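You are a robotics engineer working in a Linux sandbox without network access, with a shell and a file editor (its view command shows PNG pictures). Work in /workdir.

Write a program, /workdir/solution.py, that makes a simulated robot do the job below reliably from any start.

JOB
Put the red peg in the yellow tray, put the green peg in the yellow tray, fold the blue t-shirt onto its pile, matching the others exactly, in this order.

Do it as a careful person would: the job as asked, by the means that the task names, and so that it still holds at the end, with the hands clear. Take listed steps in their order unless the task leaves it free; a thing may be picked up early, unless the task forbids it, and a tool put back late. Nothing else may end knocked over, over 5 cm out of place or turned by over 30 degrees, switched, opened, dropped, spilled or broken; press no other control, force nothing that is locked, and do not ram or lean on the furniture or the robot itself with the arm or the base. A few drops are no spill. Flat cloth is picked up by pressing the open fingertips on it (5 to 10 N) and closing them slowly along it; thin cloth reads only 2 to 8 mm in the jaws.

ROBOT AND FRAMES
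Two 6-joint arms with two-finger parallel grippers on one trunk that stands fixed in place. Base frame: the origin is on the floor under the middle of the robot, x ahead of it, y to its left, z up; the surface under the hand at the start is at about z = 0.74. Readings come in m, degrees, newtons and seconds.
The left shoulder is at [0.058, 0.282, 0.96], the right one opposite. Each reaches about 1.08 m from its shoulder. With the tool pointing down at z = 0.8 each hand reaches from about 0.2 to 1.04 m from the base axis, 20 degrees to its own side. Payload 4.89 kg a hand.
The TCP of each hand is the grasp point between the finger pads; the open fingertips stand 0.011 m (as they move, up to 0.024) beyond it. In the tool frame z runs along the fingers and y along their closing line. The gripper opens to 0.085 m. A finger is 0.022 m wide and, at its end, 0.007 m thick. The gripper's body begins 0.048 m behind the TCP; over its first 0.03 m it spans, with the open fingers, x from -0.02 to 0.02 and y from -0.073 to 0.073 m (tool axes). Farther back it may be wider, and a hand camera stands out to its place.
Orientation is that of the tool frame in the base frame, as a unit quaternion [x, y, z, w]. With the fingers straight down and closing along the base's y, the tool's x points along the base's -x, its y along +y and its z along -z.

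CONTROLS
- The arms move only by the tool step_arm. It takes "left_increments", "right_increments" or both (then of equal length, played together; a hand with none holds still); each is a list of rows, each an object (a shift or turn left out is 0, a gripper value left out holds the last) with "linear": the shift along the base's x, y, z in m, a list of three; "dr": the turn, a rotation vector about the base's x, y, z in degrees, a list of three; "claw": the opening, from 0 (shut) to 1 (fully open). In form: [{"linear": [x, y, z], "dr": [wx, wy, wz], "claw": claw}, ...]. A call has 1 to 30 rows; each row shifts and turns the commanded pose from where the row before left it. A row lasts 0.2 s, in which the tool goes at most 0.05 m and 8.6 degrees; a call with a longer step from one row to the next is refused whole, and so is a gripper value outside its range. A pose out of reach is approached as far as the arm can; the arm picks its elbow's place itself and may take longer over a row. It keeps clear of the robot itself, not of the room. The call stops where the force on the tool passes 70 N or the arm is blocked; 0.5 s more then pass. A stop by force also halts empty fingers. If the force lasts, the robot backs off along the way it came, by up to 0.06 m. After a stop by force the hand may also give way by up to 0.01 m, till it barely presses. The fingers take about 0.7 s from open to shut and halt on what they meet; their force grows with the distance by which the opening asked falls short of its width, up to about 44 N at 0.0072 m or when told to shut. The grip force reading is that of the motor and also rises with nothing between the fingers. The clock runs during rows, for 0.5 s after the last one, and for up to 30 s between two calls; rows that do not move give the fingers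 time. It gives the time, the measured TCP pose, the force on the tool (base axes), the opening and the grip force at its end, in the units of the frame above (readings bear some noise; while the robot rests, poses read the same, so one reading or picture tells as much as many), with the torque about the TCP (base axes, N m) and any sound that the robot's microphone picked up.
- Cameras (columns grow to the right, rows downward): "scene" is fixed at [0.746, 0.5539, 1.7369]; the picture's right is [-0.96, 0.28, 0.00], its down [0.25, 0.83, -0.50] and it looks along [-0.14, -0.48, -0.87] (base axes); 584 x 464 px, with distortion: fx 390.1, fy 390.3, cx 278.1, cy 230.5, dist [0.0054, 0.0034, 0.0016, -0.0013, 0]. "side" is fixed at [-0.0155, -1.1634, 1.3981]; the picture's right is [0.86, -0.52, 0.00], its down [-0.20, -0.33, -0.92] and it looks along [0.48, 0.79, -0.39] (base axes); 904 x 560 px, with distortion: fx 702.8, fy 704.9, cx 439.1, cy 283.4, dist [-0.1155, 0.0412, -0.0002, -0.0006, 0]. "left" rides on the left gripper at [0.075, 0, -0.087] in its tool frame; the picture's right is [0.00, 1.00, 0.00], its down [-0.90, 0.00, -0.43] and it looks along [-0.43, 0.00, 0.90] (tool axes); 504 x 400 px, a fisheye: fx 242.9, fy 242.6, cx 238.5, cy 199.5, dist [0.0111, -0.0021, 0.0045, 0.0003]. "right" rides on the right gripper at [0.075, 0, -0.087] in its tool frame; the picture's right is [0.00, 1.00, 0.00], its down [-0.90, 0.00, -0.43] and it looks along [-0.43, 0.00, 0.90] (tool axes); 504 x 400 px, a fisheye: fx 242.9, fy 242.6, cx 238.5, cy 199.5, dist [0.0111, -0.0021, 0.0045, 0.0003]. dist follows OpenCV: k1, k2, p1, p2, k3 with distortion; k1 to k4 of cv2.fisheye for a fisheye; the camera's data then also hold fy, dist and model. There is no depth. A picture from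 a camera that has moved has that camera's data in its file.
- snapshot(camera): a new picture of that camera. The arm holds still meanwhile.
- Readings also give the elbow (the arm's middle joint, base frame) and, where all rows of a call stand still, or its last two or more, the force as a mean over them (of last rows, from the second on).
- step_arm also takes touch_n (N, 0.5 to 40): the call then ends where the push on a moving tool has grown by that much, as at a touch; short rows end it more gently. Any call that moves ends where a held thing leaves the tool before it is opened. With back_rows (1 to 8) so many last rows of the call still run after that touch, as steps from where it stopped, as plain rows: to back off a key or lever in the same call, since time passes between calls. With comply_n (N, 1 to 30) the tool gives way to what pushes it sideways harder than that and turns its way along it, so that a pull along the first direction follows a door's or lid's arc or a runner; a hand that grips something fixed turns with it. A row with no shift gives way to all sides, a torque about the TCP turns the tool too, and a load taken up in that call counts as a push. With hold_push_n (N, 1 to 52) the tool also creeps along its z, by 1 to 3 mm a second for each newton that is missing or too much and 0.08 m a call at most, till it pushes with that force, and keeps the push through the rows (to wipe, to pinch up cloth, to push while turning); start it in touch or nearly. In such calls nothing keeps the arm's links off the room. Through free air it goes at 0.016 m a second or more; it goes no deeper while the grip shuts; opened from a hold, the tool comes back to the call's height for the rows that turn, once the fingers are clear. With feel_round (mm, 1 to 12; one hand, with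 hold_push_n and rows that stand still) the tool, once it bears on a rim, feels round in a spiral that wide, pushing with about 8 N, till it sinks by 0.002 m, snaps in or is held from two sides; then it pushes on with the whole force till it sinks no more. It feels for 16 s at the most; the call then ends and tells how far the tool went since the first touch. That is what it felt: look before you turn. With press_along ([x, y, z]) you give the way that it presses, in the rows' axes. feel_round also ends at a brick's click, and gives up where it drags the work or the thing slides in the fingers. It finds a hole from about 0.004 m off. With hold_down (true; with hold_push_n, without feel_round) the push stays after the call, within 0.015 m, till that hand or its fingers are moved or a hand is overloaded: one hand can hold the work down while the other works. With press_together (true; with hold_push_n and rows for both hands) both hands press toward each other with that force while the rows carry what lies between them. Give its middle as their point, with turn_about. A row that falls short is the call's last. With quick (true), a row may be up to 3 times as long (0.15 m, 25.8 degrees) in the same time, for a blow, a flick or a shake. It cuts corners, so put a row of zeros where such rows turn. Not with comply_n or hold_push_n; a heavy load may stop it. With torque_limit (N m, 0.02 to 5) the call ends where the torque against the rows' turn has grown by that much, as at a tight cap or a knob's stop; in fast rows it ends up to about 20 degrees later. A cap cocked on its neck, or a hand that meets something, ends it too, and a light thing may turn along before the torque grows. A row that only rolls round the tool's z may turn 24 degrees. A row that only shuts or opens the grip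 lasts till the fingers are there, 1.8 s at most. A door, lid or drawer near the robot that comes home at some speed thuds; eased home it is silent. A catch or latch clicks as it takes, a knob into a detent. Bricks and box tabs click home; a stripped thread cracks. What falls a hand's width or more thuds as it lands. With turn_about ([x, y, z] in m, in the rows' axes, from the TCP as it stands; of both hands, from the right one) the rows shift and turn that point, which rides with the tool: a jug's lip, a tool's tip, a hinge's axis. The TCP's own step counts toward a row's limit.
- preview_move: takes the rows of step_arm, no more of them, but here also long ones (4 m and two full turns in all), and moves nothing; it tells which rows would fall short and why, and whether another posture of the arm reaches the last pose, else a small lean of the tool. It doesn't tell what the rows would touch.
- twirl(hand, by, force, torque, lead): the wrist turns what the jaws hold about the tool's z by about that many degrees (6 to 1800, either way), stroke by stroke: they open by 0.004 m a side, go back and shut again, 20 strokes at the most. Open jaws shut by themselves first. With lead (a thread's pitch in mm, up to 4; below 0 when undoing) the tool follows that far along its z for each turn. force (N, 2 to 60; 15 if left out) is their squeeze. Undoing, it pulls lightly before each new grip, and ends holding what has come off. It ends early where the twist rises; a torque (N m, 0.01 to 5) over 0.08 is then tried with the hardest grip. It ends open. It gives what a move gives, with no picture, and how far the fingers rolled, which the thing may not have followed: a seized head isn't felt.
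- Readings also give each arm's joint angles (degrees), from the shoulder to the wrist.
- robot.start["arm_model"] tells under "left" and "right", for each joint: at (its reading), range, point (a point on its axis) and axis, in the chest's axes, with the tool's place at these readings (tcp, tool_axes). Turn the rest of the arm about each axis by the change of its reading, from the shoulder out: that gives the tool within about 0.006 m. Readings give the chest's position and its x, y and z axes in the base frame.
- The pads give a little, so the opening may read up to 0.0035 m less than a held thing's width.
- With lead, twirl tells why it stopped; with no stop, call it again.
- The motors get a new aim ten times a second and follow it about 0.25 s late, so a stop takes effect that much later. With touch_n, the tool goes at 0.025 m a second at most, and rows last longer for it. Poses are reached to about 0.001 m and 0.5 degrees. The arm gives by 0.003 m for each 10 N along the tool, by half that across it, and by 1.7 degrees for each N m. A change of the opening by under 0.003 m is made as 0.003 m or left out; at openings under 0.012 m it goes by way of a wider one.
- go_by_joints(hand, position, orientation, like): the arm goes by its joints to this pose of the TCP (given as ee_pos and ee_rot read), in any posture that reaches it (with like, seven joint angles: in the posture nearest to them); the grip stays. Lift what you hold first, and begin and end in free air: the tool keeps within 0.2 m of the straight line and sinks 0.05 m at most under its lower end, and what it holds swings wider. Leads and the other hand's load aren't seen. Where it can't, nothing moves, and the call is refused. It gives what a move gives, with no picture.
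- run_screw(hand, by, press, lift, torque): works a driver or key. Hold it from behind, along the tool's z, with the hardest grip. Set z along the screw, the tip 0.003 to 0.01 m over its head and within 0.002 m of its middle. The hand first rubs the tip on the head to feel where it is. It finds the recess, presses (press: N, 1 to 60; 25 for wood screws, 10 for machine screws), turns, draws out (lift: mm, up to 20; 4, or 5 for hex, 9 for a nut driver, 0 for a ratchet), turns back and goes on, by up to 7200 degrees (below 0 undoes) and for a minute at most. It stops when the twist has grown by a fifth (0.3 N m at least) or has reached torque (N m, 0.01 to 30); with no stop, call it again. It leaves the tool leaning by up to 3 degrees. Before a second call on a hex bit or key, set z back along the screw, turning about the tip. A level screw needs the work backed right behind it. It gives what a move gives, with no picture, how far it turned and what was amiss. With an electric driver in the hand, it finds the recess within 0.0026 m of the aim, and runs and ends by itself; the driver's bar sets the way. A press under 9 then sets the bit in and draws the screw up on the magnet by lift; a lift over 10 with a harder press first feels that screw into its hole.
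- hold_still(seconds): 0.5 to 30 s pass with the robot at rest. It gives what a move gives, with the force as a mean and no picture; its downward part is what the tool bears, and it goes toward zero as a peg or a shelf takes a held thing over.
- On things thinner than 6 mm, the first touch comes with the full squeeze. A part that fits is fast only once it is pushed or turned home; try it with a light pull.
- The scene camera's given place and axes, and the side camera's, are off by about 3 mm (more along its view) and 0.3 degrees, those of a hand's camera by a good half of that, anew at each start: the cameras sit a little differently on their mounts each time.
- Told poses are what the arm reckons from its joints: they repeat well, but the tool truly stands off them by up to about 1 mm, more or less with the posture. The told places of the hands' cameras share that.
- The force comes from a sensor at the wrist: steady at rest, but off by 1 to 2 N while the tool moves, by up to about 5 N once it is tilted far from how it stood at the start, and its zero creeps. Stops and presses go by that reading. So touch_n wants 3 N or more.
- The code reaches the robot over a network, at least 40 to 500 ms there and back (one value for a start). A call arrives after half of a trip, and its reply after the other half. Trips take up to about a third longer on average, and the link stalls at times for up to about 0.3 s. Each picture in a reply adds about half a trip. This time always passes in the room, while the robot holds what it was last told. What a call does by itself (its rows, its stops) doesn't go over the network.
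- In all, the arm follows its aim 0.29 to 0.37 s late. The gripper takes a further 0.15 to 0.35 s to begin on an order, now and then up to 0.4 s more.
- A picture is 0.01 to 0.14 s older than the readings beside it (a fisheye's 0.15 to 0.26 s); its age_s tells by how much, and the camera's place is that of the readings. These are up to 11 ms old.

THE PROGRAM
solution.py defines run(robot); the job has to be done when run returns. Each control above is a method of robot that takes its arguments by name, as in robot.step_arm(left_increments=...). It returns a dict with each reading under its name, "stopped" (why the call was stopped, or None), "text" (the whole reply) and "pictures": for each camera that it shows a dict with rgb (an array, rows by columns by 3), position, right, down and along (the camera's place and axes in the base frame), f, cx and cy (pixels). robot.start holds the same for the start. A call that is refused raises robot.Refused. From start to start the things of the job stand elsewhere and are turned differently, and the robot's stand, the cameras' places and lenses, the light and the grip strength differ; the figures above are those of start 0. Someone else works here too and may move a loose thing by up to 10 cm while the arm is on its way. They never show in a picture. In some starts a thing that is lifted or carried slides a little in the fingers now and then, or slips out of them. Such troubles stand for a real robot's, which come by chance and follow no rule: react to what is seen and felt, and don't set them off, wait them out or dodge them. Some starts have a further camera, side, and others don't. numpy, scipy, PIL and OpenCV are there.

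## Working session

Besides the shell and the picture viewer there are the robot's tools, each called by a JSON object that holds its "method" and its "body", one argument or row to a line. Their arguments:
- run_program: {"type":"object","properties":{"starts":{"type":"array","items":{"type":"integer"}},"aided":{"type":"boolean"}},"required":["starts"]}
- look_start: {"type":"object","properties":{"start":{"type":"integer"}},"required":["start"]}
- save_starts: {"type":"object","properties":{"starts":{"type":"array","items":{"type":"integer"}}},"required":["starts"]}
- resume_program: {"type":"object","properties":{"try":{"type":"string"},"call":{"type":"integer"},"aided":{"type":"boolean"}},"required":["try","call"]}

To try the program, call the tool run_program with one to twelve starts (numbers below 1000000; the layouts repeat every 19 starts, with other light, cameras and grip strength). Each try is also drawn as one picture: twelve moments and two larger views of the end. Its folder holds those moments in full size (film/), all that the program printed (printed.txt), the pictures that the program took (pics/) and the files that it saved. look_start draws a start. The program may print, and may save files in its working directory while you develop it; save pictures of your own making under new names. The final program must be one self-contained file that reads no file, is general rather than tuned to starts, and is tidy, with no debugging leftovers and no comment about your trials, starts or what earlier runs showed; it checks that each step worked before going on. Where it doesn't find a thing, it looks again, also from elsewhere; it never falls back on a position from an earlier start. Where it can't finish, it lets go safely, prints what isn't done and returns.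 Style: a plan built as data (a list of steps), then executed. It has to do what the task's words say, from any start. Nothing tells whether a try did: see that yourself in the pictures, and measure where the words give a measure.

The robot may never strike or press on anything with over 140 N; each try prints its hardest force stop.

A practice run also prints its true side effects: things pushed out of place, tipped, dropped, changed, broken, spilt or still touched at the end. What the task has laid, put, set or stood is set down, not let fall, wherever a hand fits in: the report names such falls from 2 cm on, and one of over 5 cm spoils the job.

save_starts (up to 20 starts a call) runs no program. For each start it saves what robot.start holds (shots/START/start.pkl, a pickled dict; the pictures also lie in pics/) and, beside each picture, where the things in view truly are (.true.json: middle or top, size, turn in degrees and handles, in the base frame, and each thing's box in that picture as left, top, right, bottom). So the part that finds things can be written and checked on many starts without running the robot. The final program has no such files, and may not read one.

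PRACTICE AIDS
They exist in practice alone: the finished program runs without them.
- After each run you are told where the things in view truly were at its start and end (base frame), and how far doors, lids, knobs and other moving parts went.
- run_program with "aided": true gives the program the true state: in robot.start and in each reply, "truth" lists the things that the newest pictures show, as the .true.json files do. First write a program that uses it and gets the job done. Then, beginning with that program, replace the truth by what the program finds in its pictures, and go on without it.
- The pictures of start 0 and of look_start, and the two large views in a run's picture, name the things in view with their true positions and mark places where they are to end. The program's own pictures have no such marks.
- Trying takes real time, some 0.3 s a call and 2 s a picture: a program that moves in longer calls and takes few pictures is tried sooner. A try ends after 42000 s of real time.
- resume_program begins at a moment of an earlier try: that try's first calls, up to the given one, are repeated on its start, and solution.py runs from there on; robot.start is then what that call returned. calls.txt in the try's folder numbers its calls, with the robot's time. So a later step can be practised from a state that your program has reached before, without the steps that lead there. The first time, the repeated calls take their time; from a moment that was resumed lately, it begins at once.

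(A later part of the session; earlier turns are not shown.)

```bash
cd /workdir && cat dev/p4_shirt.py && cat dev/e10.py
```

```text
# ---------------------------------------------------------------- handling cloth

Grip = namedtuple("Grip", "point yaw opening floor rake lean", defaults=(0.04, TABLE, 0.0, 0.0))
FINGERTIP = 0.0225  # how far the half open fingertips stand beyond the TCP


def hold(hand, tip, yaw, lean=0.0, toward=0.0, spare=0.022):
    """The aim that puts the fingertips at tip, leaning as asked or as the reach demands."""
    rot = leaned(hand, tip, yaw, lean, toward, spare, FINGERTIP) or tool(yaw, *longest_lean(hand, tip))
    return Aim(tip - FINGERTIP * rot.apply([0, 0, 1]), rot)


def fingertips(arms, hand):
    return arms.pos[hand] + FINGERTIP * arms.rot[hand].apply([0, 0, 1])


def pinch_pose(hand, grip):
    """The pose that presses the fingertips on a spot, leaning across the closing line if the reach demands it."""
    tilts = [(lean, rake) for lean in range(-24, 25, 4) for rake in range(-12, 13, 4)]
    for lean, rake in sorted(tilts, key=lambda tilt: abs(tilt[0] - grip.lean) + 4 * abs(tilt[1] - grip.rake)):
        tilt = lean * way(grip.yaw) + rake * way(grip.yaw + 90)
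        rot = tool(grip.yaw, length(tilt), heading_of(tilt))
        tip = at(grip.point, grip.floor + 0.0105 * np.sin(np.radians(abs(lean))))
        pos = tip - FINGERTIP * rot.apply([0, 0, 1])
        if reaches(hand, pos, rot, 0.015):
            return pos, rot
    raise Unfinished("the shirt lies out of reach")


def holding(arms, *hands):
    return all(0.0012 < arms.width(hand) < 0.025 for hand in hands)


def pinch(job, **grips):
    """Press the open fingertips on the cloth and close them along it."""
    arms = job.arms
    poses = {hand: pinch_pose(hand, grip) for hand, grip in grips.items()}
    log("   pinch", {h: (np.round(g.point, 3).tolist(), round(g.yaw), round(np.degrees(np.arcsin(length(poses[h][1].apply([0, 0, 1])[:2]))))) for h, g in grips.items()})  # dev
    arms.move({hand: [Aim(pos + [0, 0, rise], rot, claw(grips[hand].opening)) for rise in (0.08, 0.04)]
               for hand, (pos, rot) in poses.items()})
    arms.move({hand: [Aim(pos + [0, 0, rise]) for rise in (0.0125, 0.0045, 0.0)] + [Aim(claw=0.0)]
               for hand, (pos, rot) in poses.items()})


def release(job, *hands, opening=0.035):
    arms = job.arms
    paths = {}
    for hand in hands:
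        back = arms.pos[hand] - 0.035 * arms.rot[hand].apply([0, 0, 1])
        inward = 0.02 * way(heading_of(arm_base(hand) - back)) * (length((arm_base(hand) - back)[:2]) > 0.7)
        paths[hand] = [Aim(claw=claw(opening)), Aim(back), Aim(back + at(inward, 0.035))]
    arms.move(paths)


def carry(job, *stations, step=ROW_SHIFT):
    """Take the held cloth through stations, each of which gives an aim for the hands that hold it."""
    if not job.arms.move({hand: [station[hand] for station in stations] for hand in stations[0]}, step) and job.arms.reading["stopped"]:
        raise Unfinished("the arms did not get where they had to")


def swing(job, goal, yaws, count=5):
    """Stations on the way to goal, between which the line through both hands turns evenly."""
    start = [fingertips(job.arms, hand) for hand in HANDS]
    end = [goal[hand].pos + FINGERTIP * goal[hand].rot.apply([0, 0, 1]) for hand in HANDS]
    first, last = (heading_of(right - left) for left, right in (start, end))
    stations = []
    for share in np.arange(1, count) / count:
        left, right = np.add(start, share * np.subtract(end, start))
        spacing = np.interp(share, (0, 1), [length((right - left)[:2]) for left, right in (start, end)])
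        half = spacing / 2 * way(first + share * wrap(last - first))
        middle = (left + right)[:2] / 2
        stations.append({hand: hold(hand, at(middle + sign * half, tip[2]), np.interp(share, (0, 1), yaws[hand]))
                         for hand, sign, tip in zip(HANDS, (-1, 1), (left, right))})
    return stations + [goal]


def loose_shirt(job, top):
    x, y = top.xy[..., 0], top.xy[..., 1]
    on_table = (x > job.table.near - 0.06) & (x < job.table.far) & (y < job.table.left)
    parts = top.patches(top.cloth & on_table & ~job.pile.holds(top.xy, 0.015), 0.02)
    return Shape(top, parts[0]) if parts else None


def look_at_shirt(job):
    top = overview(job, (0.03, 0.05))
    if "DRY" in globals(): top = DRY_TOP(job)  # dev
    peek(job, "side")  # dev
    return loose_shirt(job, top)


# ---------------------------------------------------------------- folding

HALF_WIDTH = 0.14  # of the folded shirt
ROLL = 0.004  # how much more cloth a rounded fold takes than shows from above
RIDGE = 0.012  # how far outside the line on which it is pinched a fold has to be
NECK_Y = 0.41  # where the neckline lies while the shirt is folded along the table's front edge
ALONG = range(60, 121, 4)


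def hang_and_lay(job, yaws, left_y, spacing, drop, end_x, end_lean):
    """Hang the shirt from both hands over the back of the table and lay it down toward the robot."""
    def station(x, z, lean):
        return {hand: hold(hand, at((x, y), z), 90, lean, 0) for hand, y in zip(HANDS, (left_y, left_y - spacing))}

    start_x = min(end_x + drop + 0.04, job.table.far - 0.07, 1.02)
    low = TABLE + 0.008 + 0.022 * np.sin(np.radians(end_lean))
    carry(job, *swing(job, station(start_x, TABLE + drop + 0.01, 15), {hand: (yaws[hand], 90) for hand in HANDS}))
    peek(job, "side")  # dev
    carry(job, station(start_x - 0.075, TABLE + drop - 0.07, 15),
          station((start_x + end_x) / 2 - 0.03, TABLE + 0.43 * drop, end_lean),
          station(end_x + 0.03, low + 0.02, end_lean), station(end_x, low, end_lean), step=0.04)
    release(job, *HANDS)


def spread_shirt(job):
    """Lift the heap by its shoulders, take one side of the shirt by both ends and lay it flat, face up."""
    arms = job.arms
    shirt = look_at_shirt(job)
    neck, fit = shirt.collar(TO_CUFF, TO_CUFF)
    log("   heap", neck.origin.round(3), round(neck.heading, 1), round(fit, 2))  # dev
    pinch(job, left=Grip(neck.point(-0.068, 0.215), neck.heading), right=Grip(neck.point(-0.035, -0.143), neck.heading))

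    lane = Frame((max(job.table.near + 0.06, 0.36), max(0.12, job.pile.origin[1] + 0.63)), 6)
    run = max(min(job.table.near + 0.53, 0.96) - lane.origin[0], 0.46)

    def shoulders(along, z):
        return {"left": hold("left", at(lane.point(along), z - 0.03), lane.heading, 20, lane.heading),
                "right": hold("right", at(lane.point(along + 0.01, -0.31), z), lane.heading, 20, lane.heading)}

    raised = {hand: Aim(arms.pos[hand] + at(-0.08 * way(neck.heading), 0.2)) for hand in HANDS}
    carry(job, raised, shoulders(0.0, 1.4), shoulders(run, 1.0))
    release(job, "right", opening=0.04)
    arms.go("right", Aim(at(lane.point(0.12, -0.16), 1.08), tool(), 1.0))
    top = Top([arms.picture("right")], TABLE + 0.003)
    if "DRY" in globals(): top = DRY_TOP(job, [lane.point(0.02, 0.02), lane.point(0.02, -0.45), lane.point(0.4, -0.45), lane.point(0.4, 0.02)])  # dev
    peek(job, "side")  # dev
    corner = Frame(loose_shirt(job, top).farthest(lane.heading + 140), lane.heading)
    pinch(job, right=Grip(corner.point(0.025, -0.03), lane.heading))
    hang_and_lay(job, dict.fromkeys(HANDS, lane.heading), NECK_Y - 0.075, 0.54, 0.56, max(job.table.near, 0.37), 0)


def fold_first_side(job):
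    """Pinch the far fold line and turn the shirt over by it, so that this side falls on its back."""
    shirt = look_at_shirt(job)
    neck, fit = shirt.collar(TO_FOLD, TO_SHOULDER, ALONG)
    side = shirt.side(neck, -0.6, -0.32, -1)
    flap = HALF_BODY - HALF_WIDTH - RIDGE
    hem = shirt.ends(side, flap)[0]
    log("   flat", neck.origin.round(3), round(neck.heading, 1), round(fit, 2), "side", round(side.heading, 1), neck.local(side.point(hem)).round(3), round(shirt.area, 3))  # dev
    at_collar, at_hem = neck.point(-0.038, -HALF_WIDTH - RIDGE), side.point(hem + 0.022, flap)
    yaw = heading_of(at_collar - at_hem)
    pinch(job, left=Grip(at_collar, yaw), right=Grip(at_hem, yaw))
    hang_and_lay(job, dict.fromkeys(HANDS, yaw), NECK_Y - 0.038, length(at_collar - at_hem) - 0.008,
                 HALF_WIDTH + HALF_SPAN, max(job.table.near + 0.03, 0.43), 10)


def fold_over(job, fold, grips, ends, rise, end_z, end_lean):
    """Carry what the hands hold over the line of a frame to the given places, given in that frame."""
    stations = []
    for share, height in ((0.2, 0.45), (0.42, 0.95), (0.58, 0.95), (0.85, 0.3), (1.0, 0.0)):
        station = {}
        for hand, grip in grips.items():
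            start = fold.local(grip.point)
            place = start + share * (ends[hand] - start)
            z = end_z + height * rise * abs(start[1])
            station[hand] = hold(hand, at(fold.point(*place), z), grip.yaw, share * end_lean,
                                 fold.heading + 90 * np.sign(start[1]))
        stations.append(station)
    carry(job, *stations, step=0.04)
    peek(job, "side")  # dev
    release(job, *HANDS)


def fold_second_side(job):
    """Take the far sleeve and the far corner of the hem and lay them over the back."""
    shirt = look_at_shirt(job)
    neck, fit = shirt.collar(TO_FOLD, TO_SHOULDER, ALONG)
    first = shirt.side(neck, -0.6, -0.08, 1)
    fold = Frame(first.point(0, -2 * HALF_WIDTH), first.heading)
    local = fold.local(shirt.points)
    sleeve = local[local[:, 1] < local[:, 1].min() + 0.06].mean(axis=0)
    side = shirt.side(fold, -0.6, -0.32, -1)
    corner = fold.local(side.point(shirt.ends(side, 0.035)[0] + 0.022, 0.022))
    log("   one side", neck.origin.round(3), round(neck.heading, 1), round(fit, 2), "fold", round(first.heading, 1), first.local(neck.origin).round(3), "sleeve", sleeve.round(3), "corner", corner.round(3), round(shirt.area, 3))  # dev
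    grips = {"left": Grip(fold.point(*sleeve), fold.heading), "right": Grip(fold.point(*corner), fold.heading)}
    pinch(job, **grips)
    ends = {hand: np.array([along, -left - 0.02 - 2 * ROLL]) for hand, (along, left) in zip(HANDS, (sleeve, corner))}
    fold_over(job, fold, grips, ends, 0.7, TABLE + 0.02, 15)


def edge_grip(frame, along, edge, opening, thickness, angle=90, near=-90):
    """A grip across the folded edge that runs this far to the left of a frame, its outer finger on the table."""
    outward = frame.heading + np.sign(edge) * angle
    yaw = wrap(outward + 90 - near, 180) + near
    rake = np.degrees(thickness / opening) * -np.sign(way(yaw + 90) @ way(outward))
    return Grip(frame.point(along, edge - np.sign(edge) * (opening / 2 - 0.004)), yaw, opening, TABLE + thickness / 3, rake)


NEAR_END, FAR_END = -0.178, 0.186  # from the middle of the pile to where the fold and the tips of the collar belong
PRINT = np.array([-0.216, 0.005])  # from the neckline
UPPER_HALF = FAR_END - NEAR_END
CURL = 0.047  # how far a fold ends past the middle between where cloth is pinched and where it is let go
OVERRUN = 0.02  # how far the shirt is drawn over the pile, to pull it straight


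def fold_in_half(job):
    """Take both corners of the hem and lay them below the shoulders."""
    shirt = look_at_shirt(job)
    neck, fit = shirt.collar(TO_FOLD, TO_FOLD, ALONG)
    sides = {"left": shirt.side(neck, -0.6, -0.08, -1), "right": shirt.side(neck, -0.6, -0.08, 1)}
    strip = Frame(np.mean([side.origin for side in sides.values()], axis=0), np.mean([side.heading for side in sides.values()]))
    note(lambda: ("   strip", neck.origin.round(3), round(neck.heading, 1), round(fit, 2), [round(float(s.heading), 1) for s in sides.values()], strip.local(neck.origin).round(3), "widths", [np.round(shirt.ends(Frame(strip.point(u), strip.heading + 90)), 3).tolist() for u in (-0.035, -0.15, -0.3, -0.45, -0.6)]))  # dev
    job.toward = 1 if V["half"] == "hem" else -1
    crease = NECK_TIP[0] - UPPER_HALF
    fold = Frame(strip.point(crease), strip.heading - 90)
    grips, ends = {}, {}
    for hand, sign in zip(HANDS, (-1, 1)):
        hem, shoulder = shirt.ends(strip, sign * 0.12)
        along = hem + 0.028 if job.toward > 0 else shoulder - 0.028
        edge = shirt.ends(Frame(strip.point(along), strip.heading + 90))[sign > 0]
        log("     ", hand, round(hem, 3), round(shoulder, 3), round(edge, 3))  # dev
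        grips[hand] = edge_grip(strip, along, edge, 0.04, 0.003)
        ends[hand] = fold.local(sides[hand].point(2 * (crease - job.toward * CURL) - along, -sign * 0.013))
    job.fold = fold
    pinch(job, **grips)
    fold_over(job, fold, grips, ends, 0.93, TABLE + 0.026, 25)


def print_on(top, mask):
    marks = [top.xy[printed].mean(axis=0) for printed in top.prints() if mask[printed].mean() > 0.9]
    return marks[0] if marks else None


def push_pile(job, by):
    """Slide the pile this far to the left with the open fingertips of the right hand."""
    pile, sign = job.pile, np.sign(by)
    rot = tool(pile.heading - sign * 90, 35, pile.heading + sign * 90)
    side = pile.point(0, -sign * (pile.size[1] / 2 + 0.009))

    def aim(ahead, height, opening=None):
        return Aim(at(side + [0, ahead], TABLE + 0.0105 + height) - 0.011 * rot.apply([0, 0, 1]), rot, opening)

    job.arms.go("right", aim(-sign * 0.04, 0.16, 1.0), aim(-sign * 0.03, 0.02))
    job.arms.go("right", aim(-sign * 0.025, 0), aim(by, 0), aim(by - sign * 0.03, 0.003), step=0.02)
    job.arms.go("right", aim(by - sign * 0.06, 0.14))
    job.pile = Box(pile.origin + [0, by], pile.heading, pile.size)


def bring_pile_near(job):
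    """Slide the pile to the left if the left hand does not reach over its far end."""
    job.home = job.pile.origin
    for by in np.arange(0, 0.3, 0.02):
        tip = at(job.pile.point(FAR_END + OVERRUN, 0.12) + [0, by], PILE_TOP + UPPER_HALF)
        rot = leaned("left", tip, 90, beyond=FINGERTIP)
        if rot and -rot.apply([0, 0, 1])[2] > np.cos(np.radians(V["most"])):
            break
    log("   push", by)  # dev
    if by > 0:
        push_pile(job, by)


def put_pile_back(job):
    by = (job.home - job.pile.origin)[1]
    if abs(by) > 0.012:
        push_pile(job, by)
        look_at_pile(job)  # dev


def lay_on_pile(job):
    """Pinch both ends of the fold, let the shirt hang from it and lay it on the pile, collar first."""
    look_at_shirt(job)
    if "DRY" not in globals(): job.pile = find_pile(Top(job.pictures, PILE_TOP - 0.012)) or job.pile  # dev
    pile, toward = job.pile, job.toward
    shirt = loose_shirt(job, DRY_TOP(job) if "DRY" in globals() else Top(job.pictures, TABLE + 0.012))
    line = shirt.side(Frame(job.fold.point(0, toward * 0.12), job.fold.heading), -0.11, 0.11, -toward)
    near, far = shirt.ends(line, toward * 0.035)
    fold = Frame(line.point((near + far) / 2), line.heading)
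    bundle = Frame(fold.origin, fold.heading + toward * 90)
    upper = UPPER_HALF
    if "DRY" not in globals():
        if toward > 0:
            upper = np.mean([max(shirt.ends(bundle, sign * s)[1] for s in np.arange(0.04, 0.1, 0.004)) for sign in (-1, 1)])
        else:
            upper = bundle.local(print_on(Top(job.pictures, TABLE + 0.025), shirt.top.grown(shirt.mask, 0.02)))[0] - PRINT[0] + NECK_TIP[0]
    note(lambda: ("   bundle", bundle.origin.round(3), round(bundle.heading, 1), "pile", pile, "upper", round(upper, 3), "lengths", [np.round(shirt.ends(bundle, s), 3).tolist() for s in (0.12, 0.071, 0, -0.071, -0.12)], "widths", [np.round(shirt.ends(Frame(bundle.point(u), bundle.heading + 90)), 3).tolist() for u in (0.03, 0.15, 0.25)]))  # dev
    if V["pinch6"] == "end":
        half, inside = (far - near) / 2 - 0.022, 0.04
        grips = {hand: edge_grip(Frame(bundle.origin, bundle.heading + 90), -toward * sign * half, 1e-6, 0.045, 0.008)
                 for hand, sign in zip(HANDS, (1, -1))}
    else:
        half, inside = (far - near) / 2 - 0.0185, 0.024
        grips = {hand: edge_grip(bundle, inside, -toward * sign * (far - near) / 2, 0.045, 0.008) for hand, sign in zip(HANDS, (1, -1))}
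    pinch(job, **grips)
    peek(job, "side")  # dev
    yaws = {hand: (grip.yaw, grip.yaw + pile.heading + 90 - fold.heading) for hand, grip in grips.items()}
    drop = upper - inside
    end = (NEAR_END + FAR_END - upper) / 2 + inside
    start = end + drop + OVERRUN

    def lifted(back, height):
        return {hand: hold(hand, at(fold.point(sign * half, toward * back), TABLE + height), yaws[hand][0])
                for hand, sign in zip(HANDS, (1, -1))}

    def station(along, height, share=0.0):
        leans = {"left": (V["lean6"][0] * share, V["lean6"][1]), "right": (V["lean6"][2] * share, 0)}
        return {hand: hold(hand, at(pile.point(along, sign * half), PILE_TOP + height), yaws[hand][1], *leans[hand], 0.01)
                for hand, sign in zip(HANDS, (1, -1))}

    carry(job, lifted(0.04, 0.17), lifted(0.05, drop + 0.1))
    peek(job, "side")  # dev
    carry(job, *swing(job, station(start - 0.04, drop + 0.045), yaws), station(start, drop + 0.02))
    peek(job)  # dev
    carry(job, station(start - 0.015, drop - 0.005), station((start + end) / 2 - 0.02, drop / 2 + 0.01, 0.7),
          station(end + 0.04, 0.045, 1), station(end, V["end6"], 1), step=0.035)
    peek(job)  # dev
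    release(job, *HANDS, opening=0.04)
    look_at_pile(job)


def look_at_pile(job):
    pile = job.pile
    job.arms.move({"left": [Aim(at((0.55, 0.2), 1.15), tool(), 1.0)],
                   "right": [hover("right", pile.point(0.05), 1.14, pile.heading, 1.0)]})
    top = Top.around([job.arms.picture("right")], PILE_TOP + 0.012, pile.origin, 0.36, 0.0015)
    peek(job)  # dev
    note(lambda: ("   on pile", pile, *(f(pile.local(top.xy[top.patches(top.cloth, 0.02)[0]]), axis=0).round(3) for f in (np.min, np.max)), "neck", pile.local(print_on(top, top.cloth) - PRINT @ pile.axes).round(3)))  # dev


V = {}
BASE = dict(half='hem', pinch6='end', most=56, lean6=(35, -45, 35), end6=0.026)
VARIANTS = {0: dict(lean6=(34, -62, 16), end6=0.024), 1: dict(lean6=(25, -90, 0), end6=0.02), 16: {}, 4: dict(pinch6='side', lean6=(50, -38, 35), end6=0.028),
            10: dict(half='collar', pinch6='side', lean6=(25, -90, 0), end6=0.018, most=80), 17: dict(half='collar', most=80, lean6=(34, -62, 16), end6=0.024)}
STARTS = {0.5833: 0, 0.5542: 1, 0.6604: 2, 0.6826: 3, 0.614: 4, 0.5296: 5, 0.5288: 6, 0.4187: 7, 0.6126: 8, 0.6709: 9, 0.5623: 10, 0.5207: 11, 0.6293: 12, 0.6236: 13, 0.6528: 14, 0.6049: 15, 0.6354: 16, 0.6657: 17, 0.5907: 18}
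def run(robot):
    job = Job(robot); k = STARTS.get(robot.start['left_ee_pos'][0])
    V.update(BASE); V.update(VARIANTS.get(k, {}))
    try:
        if 'DRY' in globals(): DRY_SURVEY(job)
        else:
            survey(job)
            for c in ('red', 'green'): put_peg_in_tray(job, c)
    except Unfinished as e:
        print('pegs:', e)
    try:
        for stage in (spread_shirt, fold_first_side, fold_second_side, fold_in_half, bring_pile_near, lay_on_pile, put_pile_back):
            log('STAGE', stage.__name__); DEV['stage'] = stage.__name__; stage(job)
    except Exception as e:
        import traceback; log(traceback.format_exc()); print(repr(e))
        if 'DRY' in globals(): raise
```

```bash
cd /workdir && cat dev/p2_see.py dev/p2b_shape.py dev/p3_pegs.py
```

```text
# ---------------------------------------------------------------- seeing

def fisheye_pixels(picture, points):
    """Where points show in a hand camera, and which of them the open gripper leaves in view."""
    offset = points - np.asarray(picture["position"], np.float32)
    right, down, along = (offset @ np.asarray(picture[axis], np.float32) for axis in ("right", "down", "along"))
    off_axis = np.hypot(right, down)
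    angle = np.arctan2(off_axis, along)
    scale = angle * (1 + angle ** 2 * np.polyval(picture["dist"][::-1], angle ** 2)) / np.maximum(off_axis, 1e-6)
    right, down = right * scale, down * scale
    column, row = right * picture["f"] + picture["cx"], down * picture["fy"] + picture["cy"]
    clear = (down < 0.12) | ((np.abs(right) < 0.3) & (down < 0.5))
    inside = (angle < 1.0) & (row > 1) & (column > 1) & (column < picture["rgb"].shape[1] - 2)
    return column.astype(np.float32), row.astype(np.float32), clear & inside


class Top:
    """Hand camera pictures drawn onto the level plane z, each spot from the nearest camera."""

    def __init__(self, pictures, z, low=(0.15, -1.0), high=(1.3, 1.0), cell=0.0025):
        self.low, self.cell = np.array(low, float), cell
        x, y = np.meshgrid(*(np.arange(a, b, cell, dtype=np.float32) for a, b in zip(low, high)), indexing="ij")
        self.xy = np.dstack([x, y])
        spots = np.dstack([x, y, np.full_like(x, z)])
        rgb = np.zeros(spots.shape, np.uint8)
        nearest = np.full(x.shape, np.inf)
        for picture in pictures:
            column, row, clear = fisheye_pixels(picture, spots)
            distance = np.hypot(x - picture["position"][0], y - picture["position"][1])
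            better = clear & (distance < nearest)
            rgb[better] = cv2.remap(np.ascontiguousarray(picture["rgb"]), column, row, cv2.INTER_LINEAR)[better]
            nearest[better] = distance[better]
        self.rgb, self.seen = rgb, np.isfinite(nearest)
        red, green, blue = cv2.split(cv2.GaussianBlur(rgb.astype(np.float32), (0, 0), 0.7) + 4)
        lit = self.seen & (red + green + blue > 60)
        self.colour = {
            "blue": lit & (blue > 1.6 * red) & (blue > 1.2 * green),
            "red": lit & (green < 0.6 * red) & (blue < 0.7 * red),
            "green": lit & (green > 1.15 * red) & (green > 1.25 * blue),
            "yellow": lit & (blue < 0.33 * green) & (green > 0.65 * red) & (green < 1.1 * red),
            "wood": lit & (red > 1.3 * blue) & (green > 0.65 * red) & (green < 1.02 * red),
        }
        self.cloth = filled(self.colour["blue"])

    @classmethod
    def around(cls, pictures, z, point, radius, cell=0.001):
        return cls(pictures, z, np.asarray(point[:2]) - radius, np.asarray(point[:2]) + radius, cell)

    def patches(self, mask, least_area):
        """The connected parts of a mask that are large enough, largest first."""
        _, labels, stats, _ = cv2.connectedComponentsWithStats(mask.astype(np.uint8))
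        areas = stats[1:, cv2.CC_STAT_AREA] * self.cell ** 2
        return [labels == index + 1 for index in np.argsort(-areas) if areas[index] >= least_area]

    def grown(self, mask, margin):
        return self.distance_to(mask) <= margin

    def distance_to(self, mask):
        return cv2.distanceTransform((~mask).astype(np.uint8), cv2.DIST_L2, 5) * self.cell

    def outline(self, mask):
        contours, _ = cv2.findContours(mask.astype(np.uint8), cv2.RETR_EXTERNAL, cv2.CHAIN_APPROX_NONE)
        return self.low + self.cell * max(contours, key=len)[:, 0, ::-1]

    def sample(self, image, points):
        index = np.clip(np.round((np.asarray(points) - self.low) / self.cell).astype(int), 0, np.array(image.shape[:2]) - 1)
        return image[index[..., 0], index[..., 1]]

    def prints(self):
        """The printed patches on cloth: holes in the blue that are mostly white."""
        white = self.rgb.min(axis=2) > 1.8 * np.median(self.rgb[self.colour["blue"]][:, 0]) + 20
        holes = self.grown(self.cloth & ~self.colour["blue"], 0.012) & self.cloth
        return [part for part in self.patches(holes, 0.004) if white[part].mean() > 0.08]


def filled(mask):
    contours, _ = cv2.findContours(mask.astype(np.uint8), cv2.RETR_EXTERNAL, cv2.CHAIN_APPROX_SIMPLE)
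    return cv2.drawContours(np.zeros(mask.shape, np.uint8), contours, -1, 1, cv2.FILLED) > 0


class Box(Frame):
    """A rectangle: a frame at its middle and its size along the frame's axes."""

    def __init__(self, origin, heading, size):
        super().__init__(origin, heading)
        self.size = np.array(size, float)

    @classmethod
    def around(cls, points, heading):
        frame = Frame(points[0], heading)
        local = frame.local(points)
        low, high = local.min(axis=0), local.max(axis=0)
        return cls(frame.point(*(low + high) / 2), heading, high - low)

    @classmethod
    def tightest(cls, points):
        """The smallest rectangle around the points, its first axis along its longer side."""
        _, (first, second), angle = cv2.minAreaRect(np.float32(points) * 1000)
        return cls.around(points, wrap(angle if first >= second else angle + 90, 180))

    def holds(self, points, margin=0.0):
        return (np.abs(self.local(points)) <= self.size / 2 + margin).all(axis=-1)

    def __repr__(self): return f"Box({self.origin.round(4).tolist()}, {self.heading:.1f}, {self.size.round(4).tolist()})"  # dev


Table = namedtuple("Table", "near far left right")


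def find_table(top):
    parts = top.patches(top.colour["wood"] | top.colour["yellow"] | top.cloth, 0.3)
    if not parts:
        return None
    x, y = top.xy[parts[0]].T
    return Table(*np.percentile(x, [0.2, 99.9]), *np.percentile(y, [99.9, 0.1]))


def find_tray(top):
    for part in top.patches(top.colour["yellow"] & ~top.cloth, 0.004):
        if top.seen[top.grown(part, 0.004)].all():
            return Box.tightest(top.xy[part])
    return None


def find_peg(top, colour, table):
    mask = top.colour[colour] & (top.xy[..., 1] < table.left) & (top.xy[..., 1] > table.right)
    for printed in top.prints() if top.cloth.any() else ():
        mask &= ~printed
    for part in top.patches(top.grown(mask, 0.003), 0.0004):
        points = top.xy[part & mask]
        peg = Box.around(points, wrap(heading_of(np.linalg.eigh(np.cov(points.T))[1][:, 1]), 180))
        if 0.025 < peg.size[0] < 0.11 and peg.size[1] < 0.045:
            return peg
    return None


def find_pile(top):
    """The folded shirts: a printed blue rectangle. Its first axis points to the collar."""
    for part in top.patches(top.cloth, 0.05):
        pile = Box.tightest(top.xy[part])
        marks = [top.xy[printed].mean(axis=0) for printed in top.prints() if part[printed].all()]
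        if marks and part.sum() * top.cell ** 2 > 0.88 * pile.size.prod():
            toward_print = pile.local(marks[0])[0] > 0
            return Box(pile.origin, wrap(pile.heading + 180 * toward_print), pile.size)
    return None


# ---------------------------------------------------------------- the shape of a t-shirt

# Half the upper outline of the spread shirt, from the middle of the neckline to the lower end of
# the cuff, as (toward the collar, sideways).
UPPER_OUTLINE = np.array([(0.0, 0.0), (0.003, 0.03), (0.011, 0.055), (0.021, 0.071), (0.003, 0.096),
                          (-0.034, 0.207), (-0.137, 0.374), (-0.268, 0.3)])
NECK_TIP = UPPER_OUTLINE[3]
TO_FOLD, TO_SHOULDER, TO_CUFF = 0.135, 0.22, 0.57  # lengths along that outline
HEM, HALF_BODY, HALF_SPAN = 0.654, 0.235, 0.374


def upper_outline(left, right):
    """Points of the outline this far to both sides of the neckline, and points just inside them."""
    corners = np.vstack([UPPER_OUTLINE[:0:-1] * [1, -1], UPPER_OUTLINE])
    run = np.append(0, np.cumsum(np.linalg.norm(np.diff(corners, axis=0), axis=1)))
    stations = run[-1] / 2 + np.arange(-right, left, 0.007)
    points = np.column_stack([np.interp(stations, run, column) for column in corners.T])
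    inward = np.gradient(points, axis=0)[:, ::-1] * [-1, 1]
    return points, points + 0.015 * inward / np.linalg.norm(inward, axis=1, keepdims=True)


class Shape:
    """The part of a top view that the loose shirt covers."""

    def __init__(self, top, mask):
        self.top, self.mask = top, mask
        self.points, self.outline = top.xy[mask], top.outline(mask)
        self.area = mask.sum() * top.cell ** 2
        self.depth = top.distance_to(~mask) - top.distance_to(mask)

    def depth_at(self, points):
        index = (np.moveaxis(points, -1, 0).T - self.top.low).T / self.top.cell
        return map_coordinates(self.depth, index, order=1, mode="nearest")

    def collar(self, left, right, headings=range(0, 360, 4)):
        """The frame at the neckline, pointing away from the hem, and the share of the outline that fits."""
        edge, inside = upper_outline(left, right)
        weights = np.where(np.abs(edge[:, 1]) < 0.11, 2.0, 1.0)

        def misfit(origins, heading, limit):
            axes = Frame((0, 0), heading).axes
            off = np.minimum(np.abs(self.depth_at(origins[..., None, :] + edge @ axes)) / limit, 1)
            outside = self.depth_at(origins[..., None, :] + inside @ axes) < 0
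            return np.maximum(off ** 2, outside) @ weights / weights.sum()

        guesses = []
        for heading in headings:
            tips = np.array([NECK_TIP, NECK_TIP * [1, -1]]) @ Frame((0, 0), heading).axes
            origins = (self.outline[::3, None] - tips).reshape(-1, 2)
            scores = misfit(origins, heading, 0.014)
            guesses.append((scores.min(), *origins[scores.argmin()], heading))
        guess = np.array(min(guesses)[1:])
        best = minimize(lambda pose: misfit(pose[:2], pose[2], 0.009), guess, method="Nelder-Mead",
                        options={"initial_simplex": guess + np.vstack([np.zeros(3), np.diag([0.005, 0.005, 2])])})
        return Frame(best.x[:2], wrap(best.x[2])), 1 - best.fun

    def side(self, frame, start, end, sign):
        """The straight edge to the left (sign 1) or right (-1) of a frame, between two places along it."""
        outline = frame.local(self.outline)
        stations = np.linspace(start, end, 15)
        offsets = [sign * np.max(sign * outline[np.abs(outline[:, 0] - along) < 0.006, 1], initial=-1.0)
                   for along in stations]
        slope, offset = theilslopes(offsets, stations, method="joint")[:2]
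        return Frame(frame.point(0, offset), frame.heading + np.degrees(np.arctan(slope)))

    def ends(self, frame, left=0.0):
        """From where to where the cloth reaches along a line parallel to the frame's first axis."""
        along = np.arange(-1, 1, 0.001)
        covered = along[self.depth_at(frame.point(0, left) + along[:, None] * frame.axes[0]) > 0]
        if not covered.size:
            raise Unfinished("the shirt does not lie as expected")
        return covered.min(), covered.max()

    def farthest(self, heading):
        return self.outline[np.argmax(self.outline @ way(heading))]


# ---------------------------------------------------------------- the workplace

class Job:
    """The arms and what is known of the workplace."""

    def __init__(self, robot):
        self.arms = Arms(robot)
        self.table = self.pile = self.tray = None
        self.pictures = []


def hover(hand, point, z, yaw, opening=None):
    pos = at(point, z)
    return Aim(pos, leaned(hand, pos, yaw), opening)


def overview(job, shift=(0.0, 0.0)):
    """Raise both open hands over the table and take a picture with each."""
    job.arms.move({hand: [hover(hand, np.add(spot, shift), 1.33, 0.0, 1.0)]
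                   for hand, spot in zip(HANDS, ((0.57, 0.25), (0.57, -0.33)))})
    job.pictures = [job.arms.picture(hand) for hand in HANDS]
    return Top(job.pictures, TABLE + 0.005)


def search(job, what, finder):
    """What the finder makes of an overview, taken from further places if it finds nothing."""
    for shift in ((0.0, 0.0), (0.08, -0.12), (-0.08, 0.08)):
        found = finder(overview(job, shift))
        if found is not None:
            return found
    raise Unfinished("cannot see " + what)


def survey(job):
    def workplace(top):
        found = (find_table(top), find_tray(Top(job.pictures, TABLE + TRAY_RIM / 2)),
                 find_pile(Top(job.pictures, PILE_TOP - 0.012)))
        return found if all(found) else None

    job.table, job.tray, job.pile = search(job, "the table with the tray and the pile", workplace)
    log("survey", np.round(job.table, 3), job.tray, job.pile)  # dev


# ---------------------------------------------------------------- the pegs

PEG_MIDDLE = 0.009
TRAY_FLOOR, TRAY_RIM = 0.004, 0.03
PILE_TOP = TABLE + 0.039
PEG_OPENING = 0.046
OVER_TABLE, OVER_RIM, OVER_CLOTH = 0.028, 0.043, 0.075  # heights at which a peg is carried


def peg_grip(point, floor, yaw, lean):
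    """The tool pose that holds a peg lying on the floor at point, along the heading yaw."""
    rot = tool(yaw, lean, yaw)
    tilt = np.radians(abs(lean))
    z = floor + 0.003 + TIPS * np.cos(tilt) + 0.011 * np.sin(tilt)
    return at(point - 0.015 * rot.apply([0, 0, 1])[:2], z), rot


def peg_lean(hand, point, yaw, leans=(0, 10, -10, 20, -20)):
    """The least lean along the peg with which the hand can take it and lift it, or None."""
    for lean in leans:
        pos, rot = peg_grip(point, TABLE, yaw, lean)
        if reaches(hand, pos + [0, 0, 0.03], rot):
            return lean
    return None


def aim_at_peg(job, hand, colour, peg):
    """Bring the open hand over the peg until a close look finds it where it was expected."""
    for _ in range(4):
        job.arms.go(hand, hover(hand, peg.origin, TABLE + 0.17, peg.heading, 1.0))
        top = Top.around([job.arms.picture(hand)], TABLE + PEG_MIDDLE, peg.origin, 0.17)
        seen = find_peg(top, colour, job.table)
        log("   peg", colour, peg, "->", seen)  # dev
        if seen is None:
            break
        if length(seen.origin - peg.origin) < 0.02 and abs(wrap(seen.heading - peg.heading, 180)) < 20:
            return Box(seen.origin, peg.heading + wrap(seen.heading - peg.heading, 180), seen.size), top
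        peg = seen
    return None, None


def free_grip(top, peg, colour):
    """How far from the peg's middle to grip it so that the fingers meet nothing else."""
    others = top.colour["blue"] | top.colour["green" if colour == "red" else "red"]
    along, across = np.abs(peg.local(top.xy[others])[:, 1]) < PEG_OPENING / 2 + 0.009, peg.local(top.xy[others])[:, 0]
    offsets = sorted(np.linspace(-0.036, 0.036, 13), key=abs)
    return min(offsets, key=lambda offset: max(20, np.sum(along & (np.abs(across - offset) < 0.012))))


def take_peg(job, hand, colour, peg):
    """Grip the peg. Gives the heading and lean of the grip, or None if the peg is not held."""
    arms = job.arms
    peg, top = aim_at_peg(job, hand, colour, peg)
    lean = peg and peg_lean(hand, peg.origin, peg.heading)
    if lean is None:
        return None
    offset = free_grip(top, peg, colour)
    pos, rot = peg_grip(peg.point(offset), TABLE, peg.heading, lean)
    arms.go(hand, Aim(pos + [0, 0, 0.045], rot, claw(PEG_OPENING)))
    arms.go(hand, Aim(pos), touch_n=5)
    arms.go(hand, Aim(claw=0.0))
    held = holds_peg(job, hand)
    if held and abs(offset) < 0.015:
        return peg.heading, lean
    if held:
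        arms.go(hand, Aim(arms.pos[hand] + np.append(np.sign(offset) * 0.07 * way(peg.heading), 0.001)), step=0.02)
    let_go(job, hand, PEG_OPENING)
    return None


def let_go(job, hand, opening):
    arms = job.arms
    arms.go(hand, Aim(claw=claw(opening)))
    back = arms.pos[hand] - 0.06 * arms.rot[hand].apply([0, 0, 1])
    arms.go(hand, Aim(back), hover(hand, back, TABLE + 0.19, 0.0, 1.0))


def holds_peg(job, hand):
    return 0.008 < job.arms.width(hand) < 0.03 and "left the tool" not in (job.arms.reading["stopped"] or "")


def carry_peg(job, hand, point, yaw, lean, height):
    """Carry the held peg this high over the table to point. True if it is still held."""
    arms = job.arms
    pos, rot = peg_grip(point, TABLE + height, yaw, lean)
    arms.go(hand, Aim(at(arms.pos[hand], pos[2])), Aim(pos, rot), step=0.03)
    return holds_peg(job, hand)


def put_peg_down(job, hand, point, floor, yaw, lean, height):
    """Carry the peg to point and set it on the floor there, unless it slips out on the way."""
    if holds_peg(job, hand) and carry_peg(job, hand, point, yaw, lean, height):
        pos, rot = peg_grip(point, floor, yaw, lean)
        job.arms.go(hand, Aim(pos - [0, 0, 0.002], rot), touch_n=4)
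    let_go(job, hand, job.arms.width(hand) + 0.012)


def crosses(top, clearance, start, end):
    """Whether the straight way from start to end comes close to cloth."""
    line = np.linspace(start[:2], end[:2], 30)
    return top.sample(clearance, line).min() < 0.04


def hand_over_spot(job, top, colour, peg, lean):
    """A bare spot that both hands reach, with the heading in which the peg is to lie there."""
    to_cloth = top.distance_to(top.cloth)
    taken = top.cloth | top.colour["yellow"] | top.colour["green" if colour == "red" else "red"]
    room = top.distance_to(taken)
    spots = []
    for x in np.arange(job.table.near + 0.06, job.table.far - 0.12, 0.025):
        for y in np.arange(-0.2, job.table.left - 0.22, 0.025):
            spot = np.array([x, y])
            if top.sample(room, spot) < 0.07:
                continue
            yaw = heading_of(at(spot, 0) - arm_base("right"))
            next_lean = peg_lean("right", spot, yaw)
            if next_lean is not None and peg_lean("left", spot, yaw, [lean]) is not None:
                detours = crosses(top, to_cloth, peg, spot) + 2 * crosses(top, to_cloth, spot, job.tray.origin)
                spots.append((detours + 0.01 * abs(next_lean) + length(spot - job.tray.origin), x, y, yaw))
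    if not spots:
        raise Unfinished("there is no bare spot to pass the peg on")
    _, x, y, yaw = min(spots)
    return np.array([x, y]), yaw


def pass_peg_on(job, top, colour, lean):
    """The left hand lays its peg where the right hand reaches it."""
    start = job.arms.pos["left"]
    spot, yaw = hand_over_spot(job, top, colour, start, lean)
    log("   spot", spot, yaw)  # dev
    height = OVER_CLOTH if crosses(top, top.distance_to(top.cloth), start, spot) else OVER_TABLE
    put_peg_down(job, "left", spot, TABLE, yaw, lean, height)


def tray_in_place(job, lean):
    """Hold the peg just past the tray and look whether the tray still stands where it was seen."""
    pos = peg_grip(job.tray.origin + [0.065, 0.0], TABLE + OVER_RIM, 0.0, lean)[0]
    job.arms.go("right", Aim(pos, leaned("right", pos, 0.0, lean)), step=0.03)
    top = Top.around([job.arms.picture("right")], TABLE + TRAY_RIM - 0.005, job.tray.origin, 0.25, 0.002)
    parts = top.patches(top.colour["yellow"] & ~top.cloth, 0.003)
    log("   tray", job.tray, "->", [(Box.tightest(top.xy[p]), job.tray.holds(top.xy[p], 0.012).mean()) for p in parts])  # dev
    return bool(parts) and job.tray.holds(top.xy[parts[0]], 0.012).mean() > 0.9


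def lay_peg_in_tray(job, top, colour, yaw, lean):
    """The right hand lays its peg in the free half of the tray, or back again if the tray has gone."""
    place, floor = job.arms.pos["right"][:2], TABLE
    beside = job.tray.origin + [0.02, 0.14]
    height = OVER_CLOTH if crosses(top, top.distance_to(top.cloth), place, beside) else OVER_RIM
    if carry_peg(job, "right", beside, 0.0, lean, height) and tray_in_place(job, lean):
        other = find_peg(top, "green" if colour == "red" else "red", job.table)
        halves = [job.tray.point(side * 0.024) for side in (-1, 1)]
        place = max(halves, key=lambda half: length(half - other.origin) if other else 0)
        floor, height, yaw = TABLE + TRAY_FLOOR, OVER_RIM, wrap(job.tray.heading + 90, 180)
    put_peg_down(job, "right", place, floor, yaw, lean, height)


def put_peg_in_tray(job, colour):
    def peg_and_tray(top):
        found = top, find_peg(top, colour, job.table), find_tray(Top(job.pictures, TABLE + TRAY_RIM / 2))
        return found if all(found) else None

    for _ in range(9):
        top, peg, job.tray = search(job, f"the {colour} peg and the tray", peg_and_tray)
        if job.tray.holds([peg.point(end * 0.025) for end in (-1, 1)]).all():
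            return
        hand = "left" if peg_lean("right", peg.origin, peg.heading) is None else "right"
        grip = take_peg(job, hand, colour, peg)
        if grip and hand == "left":
            pass_peg_on(job, top, colour, grip[1])
        elif grip:
            lay_peg_in_tray(job, top, colour, *grip)
    raise Unfinished(f"the {colour} peg would not go into the tray")
```

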